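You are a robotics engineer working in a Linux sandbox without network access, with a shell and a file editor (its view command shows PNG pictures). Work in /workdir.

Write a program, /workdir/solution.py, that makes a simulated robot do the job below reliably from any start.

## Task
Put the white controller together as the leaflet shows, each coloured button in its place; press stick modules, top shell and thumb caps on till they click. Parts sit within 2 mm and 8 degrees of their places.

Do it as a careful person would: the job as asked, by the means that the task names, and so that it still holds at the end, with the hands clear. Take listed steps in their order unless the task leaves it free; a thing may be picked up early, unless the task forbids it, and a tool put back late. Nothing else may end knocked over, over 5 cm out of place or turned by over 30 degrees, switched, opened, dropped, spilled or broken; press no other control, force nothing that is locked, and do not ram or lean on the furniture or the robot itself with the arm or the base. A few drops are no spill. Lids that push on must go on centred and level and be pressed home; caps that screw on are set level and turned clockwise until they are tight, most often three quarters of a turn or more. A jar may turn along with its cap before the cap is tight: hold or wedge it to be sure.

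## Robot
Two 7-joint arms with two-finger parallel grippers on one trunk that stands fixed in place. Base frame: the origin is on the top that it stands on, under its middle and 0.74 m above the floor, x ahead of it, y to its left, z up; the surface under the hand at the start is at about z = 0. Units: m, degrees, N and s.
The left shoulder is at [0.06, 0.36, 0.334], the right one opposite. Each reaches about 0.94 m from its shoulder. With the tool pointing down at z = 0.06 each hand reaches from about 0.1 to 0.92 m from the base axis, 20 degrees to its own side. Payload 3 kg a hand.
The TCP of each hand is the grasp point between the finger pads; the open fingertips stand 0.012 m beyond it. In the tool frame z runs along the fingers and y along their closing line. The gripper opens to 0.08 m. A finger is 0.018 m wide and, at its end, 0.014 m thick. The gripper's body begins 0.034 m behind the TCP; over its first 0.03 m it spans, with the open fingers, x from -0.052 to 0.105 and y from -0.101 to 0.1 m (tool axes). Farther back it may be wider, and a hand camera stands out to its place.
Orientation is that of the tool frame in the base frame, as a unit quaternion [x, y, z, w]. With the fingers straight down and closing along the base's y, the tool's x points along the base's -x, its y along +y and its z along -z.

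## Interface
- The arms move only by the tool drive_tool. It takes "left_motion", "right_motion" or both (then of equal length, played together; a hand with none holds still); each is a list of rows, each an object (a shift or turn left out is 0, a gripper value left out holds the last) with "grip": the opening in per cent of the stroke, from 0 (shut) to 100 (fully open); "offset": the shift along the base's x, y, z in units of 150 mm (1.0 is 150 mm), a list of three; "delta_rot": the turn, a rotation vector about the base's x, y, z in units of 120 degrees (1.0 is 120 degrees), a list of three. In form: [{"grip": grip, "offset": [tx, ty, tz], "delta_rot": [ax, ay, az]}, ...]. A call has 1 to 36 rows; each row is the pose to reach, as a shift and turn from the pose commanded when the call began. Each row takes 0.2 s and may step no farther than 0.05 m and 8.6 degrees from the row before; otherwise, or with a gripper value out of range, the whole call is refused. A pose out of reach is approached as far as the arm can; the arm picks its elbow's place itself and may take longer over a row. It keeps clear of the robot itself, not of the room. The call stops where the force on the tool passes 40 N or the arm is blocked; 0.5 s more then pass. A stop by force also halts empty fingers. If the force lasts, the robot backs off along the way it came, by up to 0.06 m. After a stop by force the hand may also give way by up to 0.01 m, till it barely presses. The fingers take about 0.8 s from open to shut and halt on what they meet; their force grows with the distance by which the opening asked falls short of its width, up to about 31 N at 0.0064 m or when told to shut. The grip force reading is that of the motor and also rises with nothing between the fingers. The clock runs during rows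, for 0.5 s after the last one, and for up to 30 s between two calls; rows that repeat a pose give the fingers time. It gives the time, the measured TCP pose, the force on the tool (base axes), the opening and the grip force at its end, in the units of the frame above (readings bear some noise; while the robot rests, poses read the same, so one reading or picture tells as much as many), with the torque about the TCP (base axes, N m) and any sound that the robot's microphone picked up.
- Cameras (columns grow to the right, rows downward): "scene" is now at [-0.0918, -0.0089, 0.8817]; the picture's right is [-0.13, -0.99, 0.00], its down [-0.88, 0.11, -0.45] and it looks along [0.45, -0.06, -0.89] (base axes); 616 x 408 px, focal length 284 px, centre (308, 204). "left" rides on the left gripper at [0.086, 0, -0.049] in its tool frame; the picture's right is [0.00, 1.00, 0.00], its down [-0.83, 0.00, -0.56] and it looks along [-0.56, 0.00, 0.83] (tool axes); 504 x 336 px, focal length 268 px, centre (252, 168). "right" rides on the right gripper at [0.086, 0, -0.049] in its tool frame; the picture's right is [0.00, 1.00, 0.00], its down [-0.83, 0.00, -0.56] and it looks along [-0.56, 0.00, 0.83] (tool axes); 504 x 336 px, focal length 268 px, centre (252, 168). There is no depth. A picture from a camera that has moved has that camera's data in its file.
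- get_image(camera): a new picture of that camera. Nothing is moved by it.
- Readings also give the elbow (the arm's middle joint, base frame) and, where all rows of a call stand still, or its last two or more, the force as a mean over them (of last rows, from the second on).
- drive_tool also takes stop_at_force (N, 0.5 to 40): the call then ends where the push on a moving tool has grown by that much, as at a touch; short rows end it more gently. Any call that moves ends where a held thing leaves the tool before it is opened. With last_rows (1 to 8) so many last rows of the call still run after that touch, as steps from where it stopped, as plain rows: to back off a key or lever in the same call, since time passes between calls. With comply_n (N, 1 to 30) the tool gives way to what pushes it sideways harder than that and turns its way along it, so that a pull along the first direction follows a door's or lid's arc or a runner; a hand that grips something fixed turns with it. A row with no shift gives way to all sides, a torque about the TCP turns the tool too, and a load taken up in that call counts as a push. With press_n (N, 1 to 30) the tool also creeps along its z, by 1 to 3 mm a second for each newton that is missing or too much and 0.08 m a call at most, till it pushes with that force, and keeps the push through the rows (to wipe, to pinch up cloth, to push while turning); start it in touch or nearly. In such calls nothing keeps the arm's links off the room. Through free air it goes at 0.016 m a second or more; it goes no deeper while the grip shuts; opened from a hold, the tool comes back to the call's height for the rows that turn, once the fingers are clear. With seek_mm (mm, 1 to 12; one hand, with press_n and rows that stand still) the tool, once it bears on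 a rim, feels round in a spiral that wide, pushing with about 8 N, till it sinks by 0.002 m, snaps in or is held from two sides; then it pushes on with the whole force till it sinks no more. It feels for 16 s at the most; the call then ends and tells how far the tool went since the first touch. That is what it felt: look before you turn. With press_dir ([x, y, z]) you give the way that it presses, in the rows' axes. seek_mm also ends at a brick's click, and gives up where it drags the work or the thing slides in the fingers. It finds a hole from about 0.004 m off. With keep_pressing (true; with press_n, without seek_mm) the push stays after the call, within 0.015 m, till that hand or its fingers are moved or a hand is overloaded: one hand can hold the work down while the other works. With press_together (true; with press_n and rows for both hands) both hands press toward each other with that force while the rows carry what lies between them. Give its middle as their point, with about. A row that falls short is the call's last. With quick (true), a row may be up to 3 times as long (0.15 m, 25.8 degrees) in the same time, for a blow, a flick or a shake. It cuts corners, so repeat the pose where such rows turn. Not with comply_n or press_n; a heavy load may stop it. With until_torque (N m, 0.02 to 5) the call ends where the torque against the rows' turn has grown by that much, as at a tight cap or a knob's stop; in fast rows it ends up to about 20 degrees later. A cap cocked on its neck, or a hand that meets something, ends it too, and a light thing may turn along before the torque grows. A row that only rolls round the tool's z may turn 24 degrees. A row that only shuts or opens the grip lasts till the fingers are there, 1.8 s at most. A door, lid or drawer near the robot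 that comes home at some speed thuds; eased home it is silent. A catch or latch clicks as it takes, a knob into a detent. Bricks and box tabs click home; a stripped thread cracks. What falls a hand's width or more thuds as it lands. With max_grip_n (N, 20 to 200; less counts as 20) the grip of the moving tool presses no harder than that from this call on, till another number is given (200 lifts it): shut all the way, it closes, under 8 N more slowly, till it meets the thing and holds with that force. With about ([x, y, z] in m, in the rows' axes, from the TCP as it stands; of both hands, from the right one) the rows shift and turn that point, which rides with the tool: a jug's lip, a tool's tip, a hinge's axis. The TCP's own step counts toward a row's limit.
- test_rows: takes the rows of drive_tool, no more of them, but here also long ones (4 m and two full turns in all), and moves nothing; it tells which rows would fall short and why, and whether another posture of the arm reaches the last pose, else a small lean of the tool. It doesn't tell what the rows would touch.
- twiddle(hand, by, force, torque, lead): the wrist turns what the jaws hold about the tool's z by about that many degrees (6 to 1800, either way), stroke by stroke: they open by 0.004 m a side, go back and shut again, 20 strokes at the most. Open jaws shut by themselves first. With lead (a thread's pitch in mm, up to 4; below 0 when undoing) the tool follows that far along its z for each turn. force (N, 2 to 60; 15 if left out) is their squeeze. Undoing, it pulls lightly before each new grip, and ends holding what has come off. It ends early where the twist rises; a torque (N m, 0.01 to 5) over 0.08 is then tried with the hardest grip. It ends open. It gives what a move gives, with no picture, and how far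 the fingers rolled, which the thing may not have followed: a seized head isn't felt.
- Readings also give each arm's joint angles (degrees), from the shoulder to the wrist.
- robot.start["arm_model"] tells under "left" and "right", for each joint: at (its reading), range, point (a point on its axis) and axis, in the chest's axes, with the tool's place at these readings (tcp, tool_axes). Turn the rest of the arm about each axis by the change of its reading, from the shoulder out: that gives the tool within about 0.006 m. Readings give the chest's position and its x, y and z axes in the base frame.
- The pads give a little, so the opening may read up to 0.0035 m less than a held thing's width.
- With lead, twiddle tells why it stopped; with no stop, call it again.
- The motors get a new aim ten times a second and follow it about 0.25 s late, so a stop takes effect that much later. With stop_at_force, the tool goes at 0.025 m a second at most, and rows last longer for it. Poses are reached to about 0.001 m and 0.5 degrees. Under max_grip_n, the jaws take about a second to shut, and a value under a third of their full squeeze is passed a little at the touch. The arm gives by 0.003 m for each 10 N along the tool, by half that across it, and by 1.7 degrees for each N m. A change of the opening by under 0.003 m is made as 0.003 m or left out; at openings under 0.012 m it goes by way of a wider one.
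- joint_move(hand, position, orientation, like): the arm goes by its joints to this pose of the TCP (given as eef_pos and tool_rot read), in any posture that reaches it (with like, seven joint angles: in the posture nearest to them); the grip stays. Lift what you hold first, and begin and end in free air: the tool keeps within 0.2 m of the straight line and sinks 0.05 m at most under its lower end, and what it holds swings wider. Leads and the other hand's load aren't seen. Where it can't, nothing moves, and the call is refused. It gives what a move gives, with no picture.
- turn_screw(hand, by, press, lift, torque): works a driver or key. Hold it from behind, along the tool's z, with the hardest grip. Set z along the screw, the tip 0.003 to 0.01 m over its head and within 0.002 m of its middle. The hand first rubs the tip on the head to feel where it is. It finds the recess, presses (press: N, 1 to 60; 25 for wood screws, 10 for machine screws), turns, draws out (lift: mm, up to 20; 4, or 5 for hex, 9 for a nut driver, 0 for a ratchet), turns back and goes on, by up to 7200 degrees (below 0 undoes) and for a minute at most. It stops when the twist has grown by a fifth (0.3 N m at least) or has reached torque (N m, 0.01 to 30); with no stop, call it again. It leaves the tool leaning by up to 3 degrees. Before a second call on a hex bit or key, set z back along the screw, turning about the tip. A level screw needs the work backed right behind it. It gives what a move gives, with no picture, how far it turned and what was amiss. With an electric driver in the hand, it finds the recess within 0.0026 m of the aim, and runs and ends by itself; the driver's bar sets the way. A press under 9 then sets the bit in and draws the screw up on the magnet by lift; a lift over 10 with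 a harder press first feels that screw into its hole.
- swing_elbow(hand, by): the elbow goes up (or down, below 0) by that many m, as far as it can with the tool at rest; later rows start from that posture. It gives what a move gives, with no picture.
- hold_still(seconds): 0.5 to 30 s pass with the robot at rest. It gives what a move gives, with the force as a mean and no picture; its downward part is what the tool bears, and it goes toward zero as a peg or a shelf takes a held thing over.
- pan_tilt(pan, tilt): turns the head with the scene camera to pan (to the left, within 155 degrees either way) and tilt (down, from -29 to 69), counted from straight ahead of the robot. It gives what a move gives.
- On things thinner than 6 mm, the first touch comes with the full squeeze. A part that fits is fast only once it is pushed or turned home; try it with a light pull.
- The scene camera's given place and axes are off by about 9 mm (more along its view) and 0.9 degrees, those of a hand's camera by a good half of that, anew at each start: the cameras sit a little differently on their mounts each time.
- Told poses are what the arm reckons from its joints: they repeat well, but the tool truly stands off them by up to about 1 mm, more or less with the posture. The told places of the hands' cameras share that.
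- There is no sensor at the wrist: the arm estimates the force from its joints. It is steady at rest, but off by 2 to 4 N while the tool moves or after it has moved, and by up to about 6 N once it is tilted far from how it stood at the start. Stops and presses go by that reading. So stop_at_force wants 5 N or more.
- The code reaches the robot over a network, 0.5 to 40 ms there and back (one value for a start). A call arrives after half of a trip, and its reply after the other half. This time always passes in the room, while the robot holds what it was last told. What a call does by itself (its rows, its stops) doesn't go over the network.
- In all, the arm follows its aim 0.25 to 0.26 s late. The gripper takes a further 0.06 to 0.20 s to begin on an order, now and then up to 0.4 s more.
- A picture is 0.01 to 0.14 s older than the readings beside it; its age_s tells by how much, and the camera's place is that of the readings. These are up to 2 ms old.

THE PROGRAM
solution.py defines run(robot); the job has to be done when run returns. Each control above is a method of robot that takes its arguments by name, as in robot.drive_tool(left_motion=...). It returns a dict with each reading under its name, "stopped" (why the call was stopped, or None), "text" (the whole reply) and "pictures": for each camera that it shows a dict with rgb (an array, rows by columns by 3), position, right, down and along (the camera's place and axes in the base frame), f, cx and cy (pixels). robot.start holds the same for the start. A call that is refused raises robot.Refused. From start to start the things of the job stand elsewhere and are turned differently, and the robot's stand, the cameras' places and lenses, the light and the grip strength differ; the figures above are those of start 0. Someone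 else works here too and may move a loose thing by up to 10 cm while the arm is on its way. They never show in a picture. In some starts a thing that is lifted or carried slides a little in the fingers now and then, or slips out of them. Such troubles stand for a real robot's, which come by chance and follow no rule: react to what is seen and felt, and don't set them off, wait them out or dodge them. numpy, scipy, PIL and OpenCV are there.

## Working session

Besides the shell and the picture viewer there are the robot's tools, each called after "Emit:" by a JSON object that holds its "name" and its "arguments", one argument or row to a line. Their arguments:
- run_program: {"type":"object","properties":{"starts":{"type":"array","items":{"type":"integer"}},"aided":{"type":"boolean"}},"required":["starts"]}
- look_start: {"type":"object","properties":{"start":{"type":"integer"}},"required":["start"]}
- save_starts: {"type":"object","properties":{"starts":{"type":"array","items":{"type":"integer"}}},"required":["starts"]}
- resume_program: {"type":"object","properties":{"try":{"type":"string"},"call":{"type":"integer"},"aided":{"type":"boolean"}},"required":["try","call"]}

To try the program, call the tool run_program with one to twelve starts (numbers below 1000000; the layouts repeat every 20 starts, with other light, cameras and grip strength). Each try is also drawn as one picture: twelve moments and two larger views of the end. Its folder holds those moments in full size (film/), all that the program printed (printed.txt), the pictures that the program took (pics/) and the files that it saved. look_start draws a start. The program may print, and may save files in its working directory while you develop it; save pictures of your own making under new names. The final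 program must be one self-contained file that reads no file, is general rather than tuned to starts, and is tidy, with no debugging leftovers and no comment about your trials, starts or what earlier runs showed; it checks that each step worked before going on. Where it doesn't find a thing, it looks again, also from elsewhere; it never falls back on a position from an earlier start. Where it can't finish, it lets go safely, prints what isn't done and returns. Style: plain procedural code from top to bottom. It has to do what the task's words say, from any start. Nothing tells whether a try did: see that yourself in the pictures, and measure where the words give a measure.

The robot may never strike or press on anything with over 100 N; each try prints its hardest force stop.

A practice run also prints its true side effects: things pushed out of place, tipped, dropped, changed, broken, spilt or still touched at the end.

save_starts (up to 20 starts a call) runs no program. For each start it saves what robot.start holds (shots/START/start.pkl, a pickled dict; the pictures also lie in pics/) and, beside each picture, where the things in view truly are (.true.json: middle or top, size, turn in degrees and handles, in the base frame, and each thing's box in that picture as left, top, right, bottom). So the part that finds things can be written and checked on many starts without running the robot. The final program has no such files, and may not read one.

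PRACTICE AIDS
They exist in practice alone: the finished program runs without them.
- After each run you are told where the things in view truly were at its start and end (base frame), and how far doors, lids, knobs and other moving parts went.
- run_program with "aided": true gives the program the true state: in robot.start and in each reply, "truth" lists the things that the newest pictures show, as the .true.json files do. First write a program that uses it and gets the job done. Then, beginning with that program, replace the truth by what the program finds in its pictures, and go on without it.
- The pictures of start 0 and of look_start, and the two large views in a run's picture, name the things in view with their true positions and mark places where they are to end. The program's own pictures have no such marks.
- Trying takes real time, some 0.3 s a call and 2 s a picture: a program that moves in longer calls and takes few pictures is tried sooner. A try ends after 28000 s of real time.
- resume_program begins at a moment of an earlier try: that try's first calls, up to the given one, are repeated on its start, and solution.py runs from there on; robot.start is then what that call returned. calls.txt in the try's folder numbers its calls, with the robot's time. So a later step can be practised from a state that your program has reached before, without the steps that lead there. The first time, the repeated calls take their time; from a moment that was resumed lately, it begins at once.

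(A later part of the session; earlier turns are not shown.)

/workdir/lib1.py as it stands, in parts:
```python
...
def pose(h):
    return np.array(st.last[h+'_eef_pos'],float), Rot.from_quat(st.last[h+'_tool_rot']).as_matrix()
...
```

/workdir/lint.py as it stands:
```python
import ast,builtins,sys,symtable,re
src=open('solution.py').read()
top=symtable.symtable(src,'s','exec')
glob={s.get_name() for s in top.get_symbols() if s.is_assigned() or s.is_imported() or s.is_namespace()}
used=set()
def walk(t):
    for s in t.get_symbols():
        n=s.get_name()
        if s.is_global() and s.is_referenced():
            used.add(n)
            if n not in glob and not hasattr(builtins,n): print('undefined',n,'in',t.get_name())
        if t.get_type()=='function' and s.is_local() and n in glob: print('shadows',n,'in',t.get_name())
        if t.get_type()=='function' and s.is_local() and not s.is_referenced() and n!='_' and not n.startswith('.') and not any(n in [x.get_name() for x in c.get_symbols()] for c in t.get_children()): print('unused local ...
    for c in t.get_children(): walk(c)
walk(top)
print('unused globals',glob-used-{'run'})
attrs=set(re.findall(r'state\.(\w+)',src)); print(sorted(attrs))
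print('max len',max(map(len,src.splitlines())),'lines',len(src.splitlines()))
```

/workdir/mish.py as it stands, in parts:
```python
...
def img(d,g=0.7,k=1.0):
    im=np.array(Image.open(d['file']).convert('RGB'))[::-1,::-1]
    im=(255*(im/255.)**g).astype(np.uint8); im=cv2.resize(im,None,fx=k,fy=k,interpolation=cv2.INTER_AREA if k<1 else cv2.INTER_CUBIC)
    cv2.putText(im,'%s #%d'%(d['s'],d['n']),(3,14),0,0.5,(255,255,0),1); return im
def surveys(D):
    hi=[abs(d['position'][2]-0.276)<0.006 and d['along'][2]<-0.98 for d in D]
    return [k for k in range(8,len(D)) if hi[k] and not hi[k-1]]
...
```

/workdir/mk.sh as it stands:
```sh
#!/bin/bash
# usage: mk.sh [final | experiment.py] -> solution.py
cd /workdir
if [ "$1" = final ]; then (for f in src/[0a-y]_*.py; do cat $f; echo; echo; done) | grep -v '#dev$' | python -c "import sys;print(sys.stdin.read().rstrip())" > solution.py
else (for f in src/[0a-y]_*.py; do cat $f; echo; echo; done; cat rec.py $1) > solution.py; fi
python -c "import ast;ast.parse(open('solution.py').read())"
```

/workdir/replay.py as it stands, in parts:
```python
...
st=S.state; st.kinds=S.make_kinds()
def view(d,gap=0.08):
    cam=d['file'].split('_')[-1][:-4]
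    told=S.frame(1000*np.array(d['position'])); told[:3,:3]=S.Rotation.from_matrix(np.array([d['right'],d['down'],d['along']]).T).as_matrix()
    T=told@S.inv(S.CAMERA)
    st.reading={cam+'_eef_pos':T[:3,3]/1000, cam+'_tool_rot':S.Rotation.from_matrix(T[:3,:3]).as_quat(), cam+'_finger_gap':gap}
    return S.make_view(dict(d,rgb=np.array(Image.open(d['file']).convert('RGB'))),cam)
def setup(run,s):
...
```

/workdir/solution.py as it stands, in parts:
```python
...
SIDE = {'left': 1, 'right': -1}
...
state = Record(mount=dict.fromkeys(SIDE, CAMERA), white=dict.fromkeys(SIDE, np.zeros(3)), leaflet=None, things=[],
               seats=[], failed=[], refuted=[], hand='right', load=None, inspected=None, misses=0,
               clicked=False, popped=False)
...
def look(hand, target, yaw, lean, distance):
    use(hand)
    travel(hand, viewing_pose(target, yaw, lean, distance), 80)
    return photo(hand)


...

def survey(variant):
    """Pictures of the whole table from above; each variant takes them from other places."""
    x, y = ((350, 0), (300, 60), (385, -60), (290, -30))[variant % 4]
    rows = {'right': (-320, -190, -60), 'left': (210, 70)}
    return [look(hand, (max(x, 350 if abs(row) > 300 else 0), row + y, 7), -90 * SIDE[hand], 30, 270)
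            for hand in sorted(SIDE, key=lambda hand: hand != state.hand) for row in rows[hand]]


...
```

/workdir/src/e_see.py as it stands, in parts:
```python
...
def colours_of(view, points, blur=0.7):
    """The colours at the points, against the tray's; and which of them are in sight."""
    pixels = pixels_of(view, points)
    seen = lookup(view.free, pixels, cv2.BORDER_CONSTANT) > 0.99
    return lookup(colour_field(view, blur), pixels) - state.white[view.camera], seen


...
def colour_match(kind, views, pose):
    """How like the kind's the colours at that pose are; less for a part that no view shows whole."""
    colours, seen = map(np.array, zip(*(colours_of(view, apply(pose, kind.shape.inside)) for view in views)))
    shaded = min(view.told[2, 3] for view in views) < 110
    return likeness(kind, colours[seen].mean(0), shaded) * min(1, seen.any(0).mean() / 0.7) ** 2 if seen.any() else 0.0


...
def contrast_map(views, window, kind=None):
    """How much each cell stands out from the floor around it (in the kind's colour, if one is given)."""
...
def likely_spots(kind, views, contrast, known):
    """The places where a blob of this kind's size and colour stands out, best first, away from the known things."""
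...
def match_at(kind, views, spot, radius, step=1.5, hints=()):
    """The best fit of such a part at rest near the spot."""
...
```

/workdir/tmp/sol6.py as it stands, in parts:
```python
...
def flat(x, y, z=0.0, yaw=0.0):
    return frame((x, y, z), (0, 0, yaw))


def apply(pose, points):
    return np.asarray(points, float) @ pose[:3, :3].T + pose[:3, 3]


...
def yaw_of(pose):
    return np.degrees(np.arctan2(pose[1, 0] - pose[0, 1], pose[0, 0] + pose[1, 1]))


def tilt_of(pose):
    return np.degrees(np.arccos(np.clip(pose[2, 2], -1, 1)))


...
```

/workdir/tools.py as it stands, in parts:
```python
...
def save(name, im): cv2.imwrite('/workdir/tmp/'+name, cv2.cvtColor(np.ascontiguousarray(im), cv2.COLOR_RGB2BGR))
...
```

View /workdir/tmp/sheet.png

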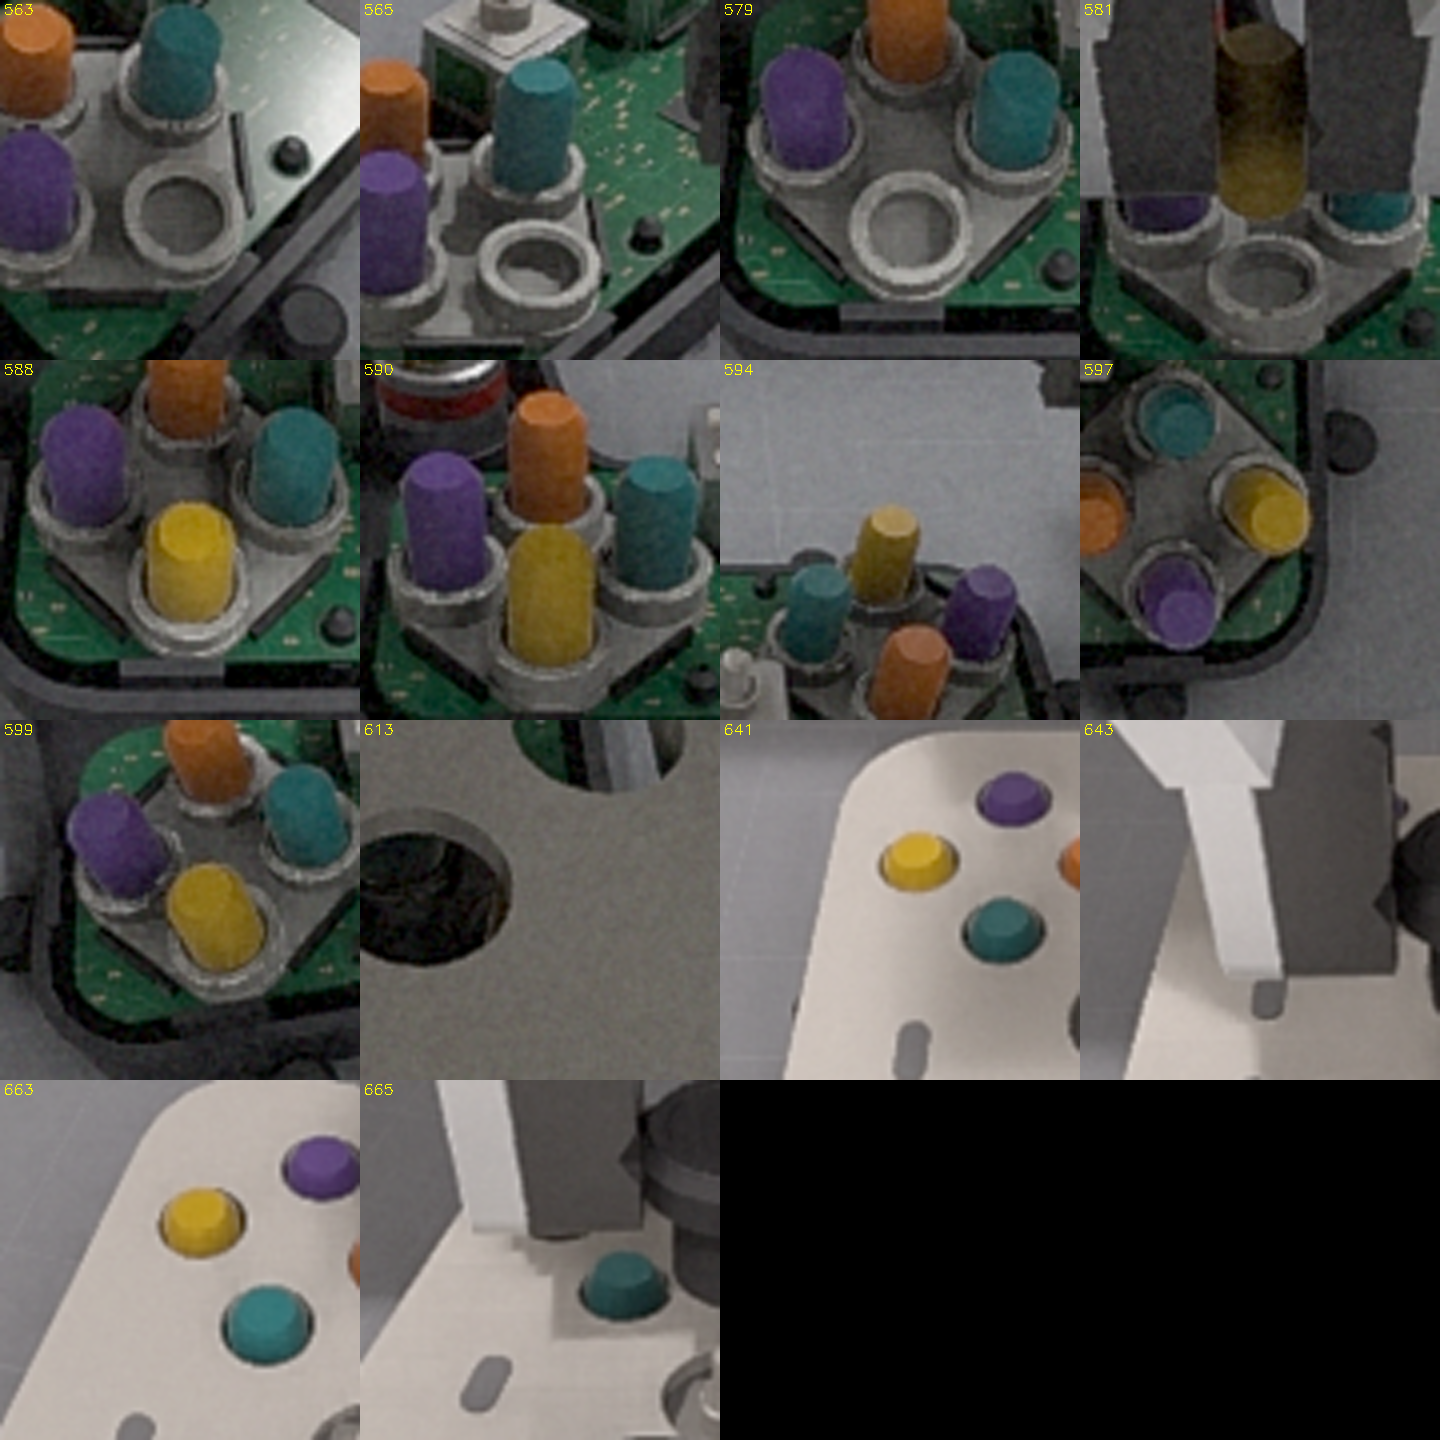

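View /workdir/tmp/mish0.png

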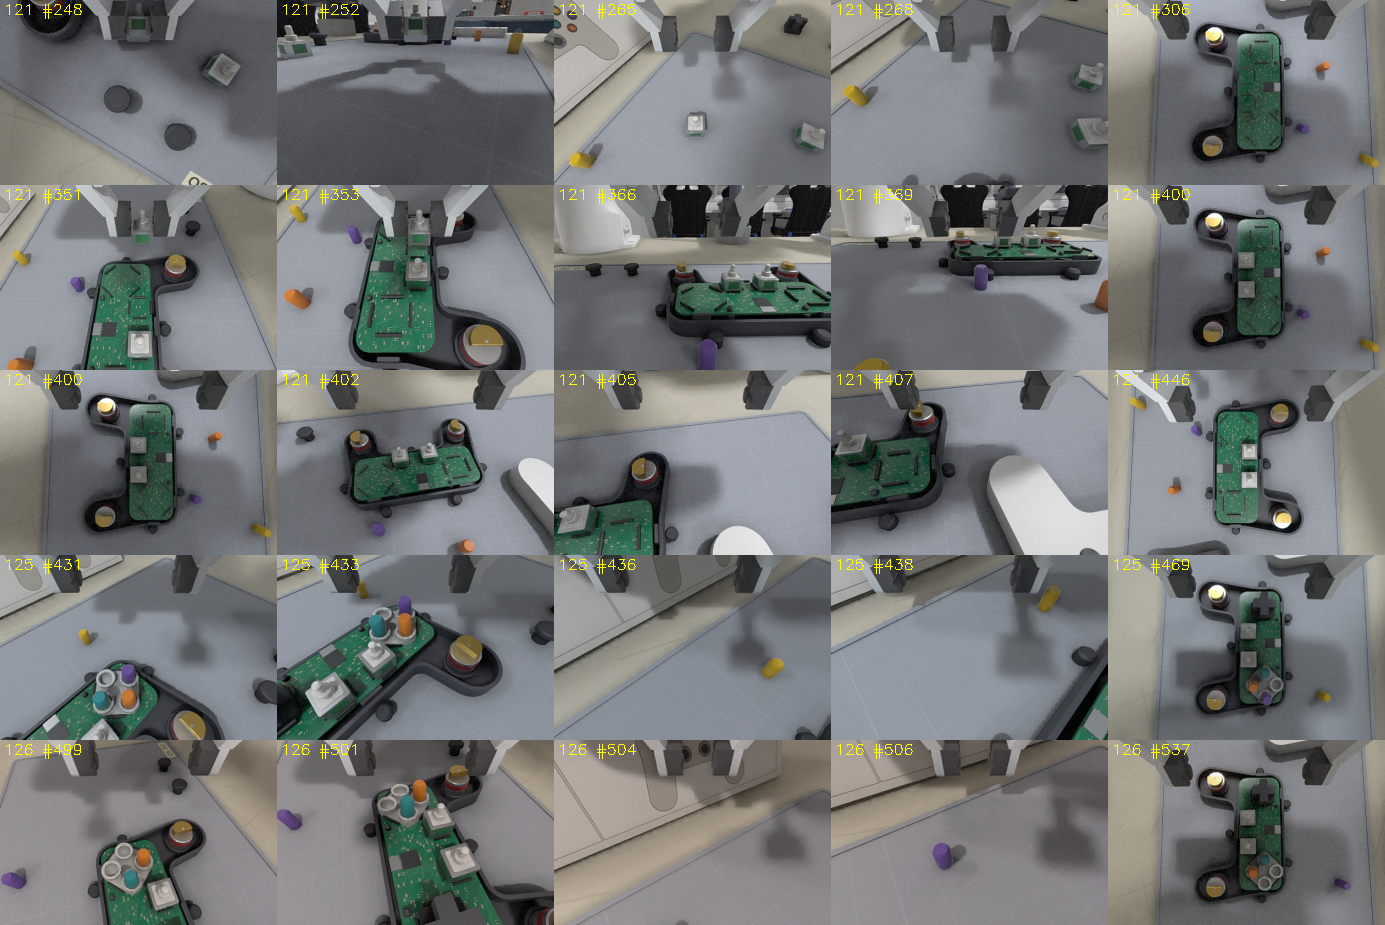

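View /workdir/tmp/mish1.png

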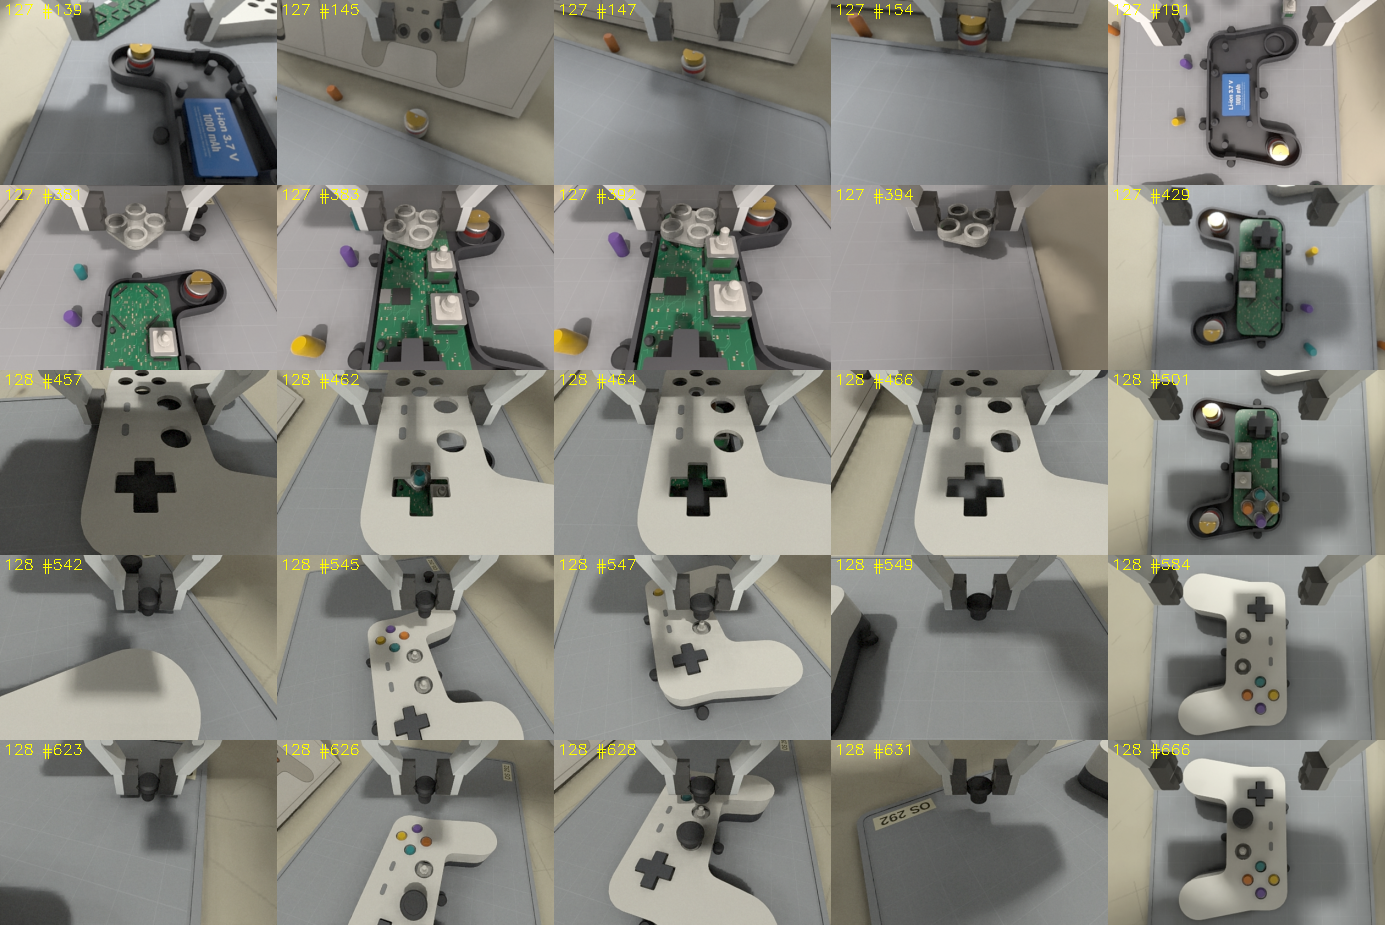

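```bash
cd /workdir && cat > t54.py <<'EOF'
from replay import *
from mish import img
np.set_printoptions(precision=2,suppress=True,linewidth=200)
D,first=setup('040',121)
print(st.base[:3,3],st.white)
kind=st.kinds['direction pad']
ims=[]
for k in [0]+surveys(D):
    views=[view(d) for d in D[k:k+5]]
    C=S.contrast_map(views,70)
    spots=S.likely_spots(kind,views,C,st.things)
    print(D[k]['n'],len(spots),'spots',np.array(spots[:8])[:,:2].round().tolist())
    for j,spot in enumerate(spots[:24]):
        t=S.match_at(kind,views,spot,20,1.5)
        if t.score>0.15 or spot[1]<-380: print('   ',j,t.pose[:3,3],S.yaw_of(t.pose).round(),S.tilt_of(t.pose).round(),round(t.score,2),'colour',round(float(S.colour_match(kind,views,t.pose)),2))
    for d,v in zip(D[k:k+5],views):
        c,seen=S.colours_of(v,S.apply(S.flat(348,-424,0),kind.shape.inside))
        if seen.any(): print('       ',d['n'],seen.mean(),c[seen].mean(0)); ims.append(img(d,k=0.75))
ims+=[ims[0]*0]*(-len(ims)%4)
Image.fromarray(np.vstack([np.hstack(ims[j:j+4]) for j in range(0,len(ims),4)])).save('tmp/sheet.png')
EOF
time python t54.py; sed -n 355,400p runs/040_start121/calls.txt | tr '\n' ';'
```

```text
[337.57 -68.55   7.85] {'left': array([ 4.86, -0.04,  0.06]), 'right': array([ 4.58, -0.04,  0.08])}
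10 29 spots [[348.0, -426.0], [259.0, -203.0], [259.0, -255.0], [430.0, 160.0], [238.0, -89.0], [340.0, -153.0], [278.0, -405.0], [402.0, 122.0]]
    0 [ 347.49 -425.1     0.8 ] 11.0 0.0 0.65 colour 0.84
    1 [ 250.51 -208.78   20.52] 18.0 101.0 0.29 colour 0.97
    2 [ 251.47 -260.03   20.5 ] 27.0 97.0 0.26 colour 0.8
    3 [423.76 154.54   7.85] 1.0 0.0 0.23 colour 0.77
    5 [ 365.53 -141.25   19.56] -173.0 89.0 0.2 colour 0.94
    6 [ 289.23 -418.16   13.09] 134.0 92.0 0.16 colour 0.11
    7 [402.99 136.52  19.54] -81.0 93.0 0.2 colour 0.35
    8 [ 326.39 -257.38   19.66] -180.0 90.0 0.18 colour 0.19
    11 [403.13 109.55  20.32] -79.0 99.0 0.17 colour 0.29
    13 [313.23 -55.24  19.52] -174.0 88.0 0.26 colour 0.67
    15 [ 363.61 -115.74   19.87] 7.0 93.0 0.35 colour 0.97
    20 [ 234.01 -453.53   13.15] -48.0 92.0 0.01 colour 0.05
        10 1.0 [-1.02  0.01 -0.02]
279 29 spots [[257.0, -253.0], [259.0, -203.0], [348.0, -414.0], [434.0, 162.0], [278.0, -397.0], [374.0, -326.0], [313.0, -255.0], [309.0, -205.0]]
    0 [ 265.02 -259.03   19.  ] 152.0 90.0 0.22 colour 0.94
    1 [ 250.89 -208.48   20.31] 27.0 94.0 0.24 colour 0.91
    2 [ 347.58 -428.82   13.05] 103.0 92.0 0.27 colour 0.33
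    3 [422.96 153.86   7.85] 0.0 0.0 0.31 colour 0.55
    4 [ 276.25 -389.64   12.77] -101.0 90.0 0.26 colour 0.33
    6 [ 324.07 -255.59   18.51] -178.0 83.0 0.18 colour 0.23
    7 [ 301.33 -214.09   19.69] 34.0 91.0 0.18 colour 0.21
    10 [314.45 -97.43  20.01] 178.0 92.0 0.28 colour 0.71
    20 [ 474.48 -400.6    12.81] -25.0 90.0 0.01 colour 0.04
        291 0.4375 [-1.28  0.03 -0.  ]
374 25 spots [[259.0, -253.0], [259.0, -203.0], [348.0, -414.0], [434.0, 164.0], [278.0, -395.0], [374.0, -324.0], [408.0, 124.0], [408.0, 98.0]]
    0 [ 251.   -257.68   20.22] 16.0 98.0 0.27 colour 0.92
    1 [ 251.25 -207.72   20.89] 28.0 92.0 0.21 colour 0.82
    2 [ 347.85 -428.11   12.99] 100.0 90.0 0.3 colour 0.44
    3 [422.75 153.67   7.85] 0.0 0.0 0.31 colour 0.61
    4 [ 275.94 -388.95   13.15] -103.0 92.0 0.24 colour 0.27
    5 [ 367.76 -340.24   20.91] 91.0 96.0 0.15 colour 0.34
    9 [341.47 154.94  19.81] -20.0 92.0 0.18 colour 0.41
    12 [425.41 202.8   14.3 ] -92.0 99.0 0.22 colour 0.28
    18 [ 490.12 -417.77   13.4 ] 168.0 93.0 0.01 colour 0.04
    20 [ 62.81 265.08  12.8 ] 83.0 89.0 0.25 colour 0.41
    21 [ 365.3  -119.67   19.31] 6.0 89.0 0.28 colour 0.81
        385 0.5 [-1.25  0.03 -0.  ]
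420 25 spots [[348.0, -426.0], [259.0, -253.0], [261.0, -203.0], [280.0, -407.0], [432.0, 164.0], [402.0, 124.0], [404.0, 100.0], [431.0, 50.0]]
    0 [ 348.25 -425.12    0.8 ] 11.0 0.0 0.7 colour 0.91
    1 [ 256.22 -254.87    7.85] 1.0 0.0 0.23 colour 0.92
    2 [ 256.72 -205.51    7.85] 82.0 0.0 0.23 colour 0.82
    3 [ 281.19 -415.93    0.8 ] 84.0 0.0 0.18 colour 0.17
    4 [423.28 153.76   7.85] 1.0 0.0 0.35 colour 0.8
    5 [401.2  116.49  20.85] 88.0 95.0 0.19 colour 0.3
    6 [402.1  106.05  19.53] -90.0 93.0 0.2 colour 0.39
    9 [392.81  91.59  18.91] -177.0 91.0 0.17 colour 0.27
    11 [ 598.73 -401.04   12.56] 47.0 88.0 0.02 colour 0.06
    16 [ 502.52 -521.77   13.4 ] 62.0 94.0 0.01 colour 0.05
    17 [ 256.8  -511.63   13.17] -78.0 92.0 0.02 colour 0.05
    18 [ 411.01 -461.33   19.3 ] -41.0 180.0 0.02 colour 0.05
    20 [ 366.76 -118.27   20.03] 2.0 93.0 0.29 colour 0.7
        420 1.0 [-0.58  0.01 -0.  ]
        424 0.05 [-1.35  0.01 -0.07]
355 558.3 s joint_move;356 559.0 s drive_tool;357 559.0 s get_image;358 562.6 s drive_tool;359 562.6 s get_image;360 566.0 s drive_tool;361 566.0 s get_image;362 597.5 s drive_tool;363 597.5 s get_image;364 601.1 s drive_tool;365 601.1 s get_image;366 618.4 s drive_tool;367 619.3 s drive_tool;368 620.8 s drive_tool;369 622.1 s drive_tool;370 625.7 s drive_tool;371 626.4 s drive_tool;372 627.7 s drive_tool;373 628.9 s drive_tool;374 629.8 s drive_tool;375 632.0 s joint_move;376 632.7 s drive_tool;377 632.8 s get_image;378 633.5 s drive_tool;379 634.9 s joint_move;380 635.6 s drive_tool;381 635.6 s get_image;382 636.4 s drive_tool;383 637.6 s joint_move;384 638.3 s drive_tool;385 638.3 s get_image;386 639.0 s drive_tool;387 641.5 s joint_move;388 642.9 s drive_tool;389 643.7 s drive_tool;390 645.8 s joint_move;391 646.5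 s drive_tool;392 646.5 s get_image;393 647.3 s drive_tool;394 648.8 s joint_move;395 649.5 s drive_tool;396 649.5 s get_image;397 657.7 s drive_tool;398 660.4 s joint_move;399 661.1 s drive_tool;400 661.1 s get_image;
real	0m43.294s
user	0m44.383s
sys	0m0.628s
```

View /workdir/tmp/sheet.png

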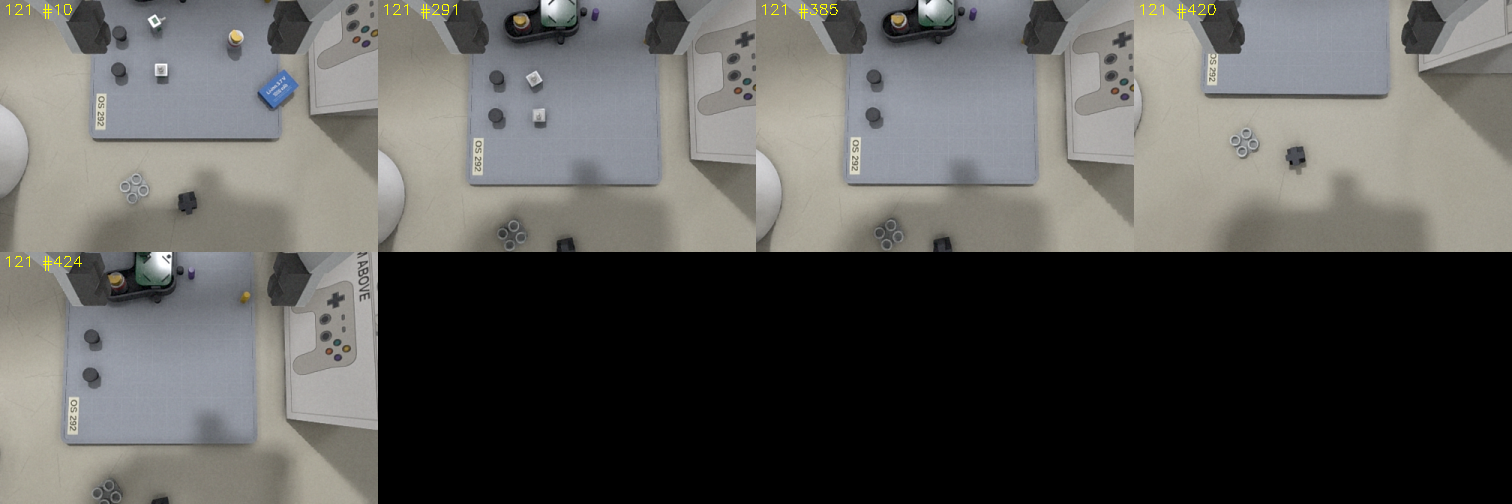

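```bash
cd /workdir && grep -n -A8 "^def survey" src/*.py && python - <<'EOF'
import glob
f=[f for f in glob.glob('src/*.py') if 'def survey' in open(f).read()][0]
s=open(f).read()
a="""    rows = {'right': (-320, -190, -60), 'left': (210, 70)}
    return [look(hand, (max(x, 350 if abs(row) > 300 else 0), row + y, 7), -90 * SIDE[hand], 30, 270)
            for hand in sorted(SIDE, key=lambda hand: hand != state.hand) for row in rows[hand]]
"""
b="""    places = {'right': [(max(x, 350), min(y, 0) - 320), (x, y - 190), (x, y - 60)],
              'left': [(x, y + 210), (x, y + 70)]}
    return [look(hand, (*place, 7), -90 * SIDE[hand], 30, 270)
            for hand in sorted(SIDE, key=lambda hand: hand != state.hand) for place in places[hand]]
"""
assert a in s
open(f,'w').write(s.replace(a,b))
EOF
./mk.sh final; diff solution.py tmp/solution_final_040.py; python lint.py | tail -3; cp solution.py tmp/solution_final_041.py
```

```text
src/g_act.py:105:def survey(variant):
src/g_act.py-106-    """Pictures of the whole table from above; each variant takes them from other places."""
src/g_act.py-107-    x, y = ((350, 0), (300, 60), (385, -60), (290, -30))[variant % 4]
src/g_act.py-108-    rows = {'right': (-320, -190, -60), 'left': (210, 70)}
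src/g_act.py-109-    state.robot.tag = 'survey'  #dev
src/g_act.py-110-    return [look(hand, (max(x, 350 if abs(row) > 300 else 0), row + y, 7), -90 * SIDE[hand], 30, 270)
src/g_act.py-111-            for hand in sorted(SIDE, key=lambda hand: hand != state.hand) for row in rows[hand]]
src/g_act.py-112-
src/g_act.py-113-
unused globals set()
['aim', 'arms', 'base', 'clicked', 'failed', 'hand', 'inspected', 'kinds', 'leaflet', 'load', 'misses', 'mount', 'popped', 'reading', 'refuted', 'robot', 'seats', 'things', 'white']
max len 120 lines 1925
Traceback (most recent call last):
  File "<stdin>", line 13, in <module>
AssertionError
```

```bash
cd /workdir && python - <<'EOF'
f='src/g_act.py'
s=open(f).read()
for a,b in (("""    rows = {'right': (-320, -190, -60), 'left': (210, 70)}
""","""    places = {'right': [(max(x, 350), min(y, 0) - 320), (x, y - 190), (x, y - 60)],
              'left': [(x, y + 210), (x, y + 70)]}
"""),("(max(x, 350 if abs(row) > 300 else 0), row + y, 7)","(*place, 7)"),("for row in rows[hand]]","for place in places[hand]]")):
    assert s.count(a)==1
    s=s.replace(a,b)
open(f,'w').write(s)
EOF
./mk.sh final; diff solution.py tmp/solution_final_040.py; python lint.py | grep -v "unused local"; cp solution.py tmp/solution_final_041.py
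```

```text
1427,1430c1427,1429
<     places = {'right': [(max(x, 350), min(y, 0) - 320), (x, y - 190), (x, y - 60)],
<               'left': [(x, y + 210), (x, y + 70)]}
<     return [look(hand, (*place, 7), -90 * SIDE[hand], 30, 270)
<             for hand in sorted(SIDE, key=lambda hand: hand != state.hand) for place in places[hand]]
---
>     rows = {'right': (-320, -190, -60), 'left': (210, 70)}
>     return [look(hand, (max(x, 350 if abs(row) > 300 else 0), row + y, 7), -90 * SIDE[hand], 30, 270)
>             for hand in sorted(SIDE, key=lambda hand: hand != state.hand) for row in rows[hand]]
unused globals set()
['aim', 'arms', 'base', 'clicked', 'failed', 'hand', 'inspected', 'kinds', 'leaflet', 'load', 'misses', 'mount', 'popped', 'reading', 'refuted', 'robot', 'seats', 'things', 'white']
max len 120 lines 1926
```

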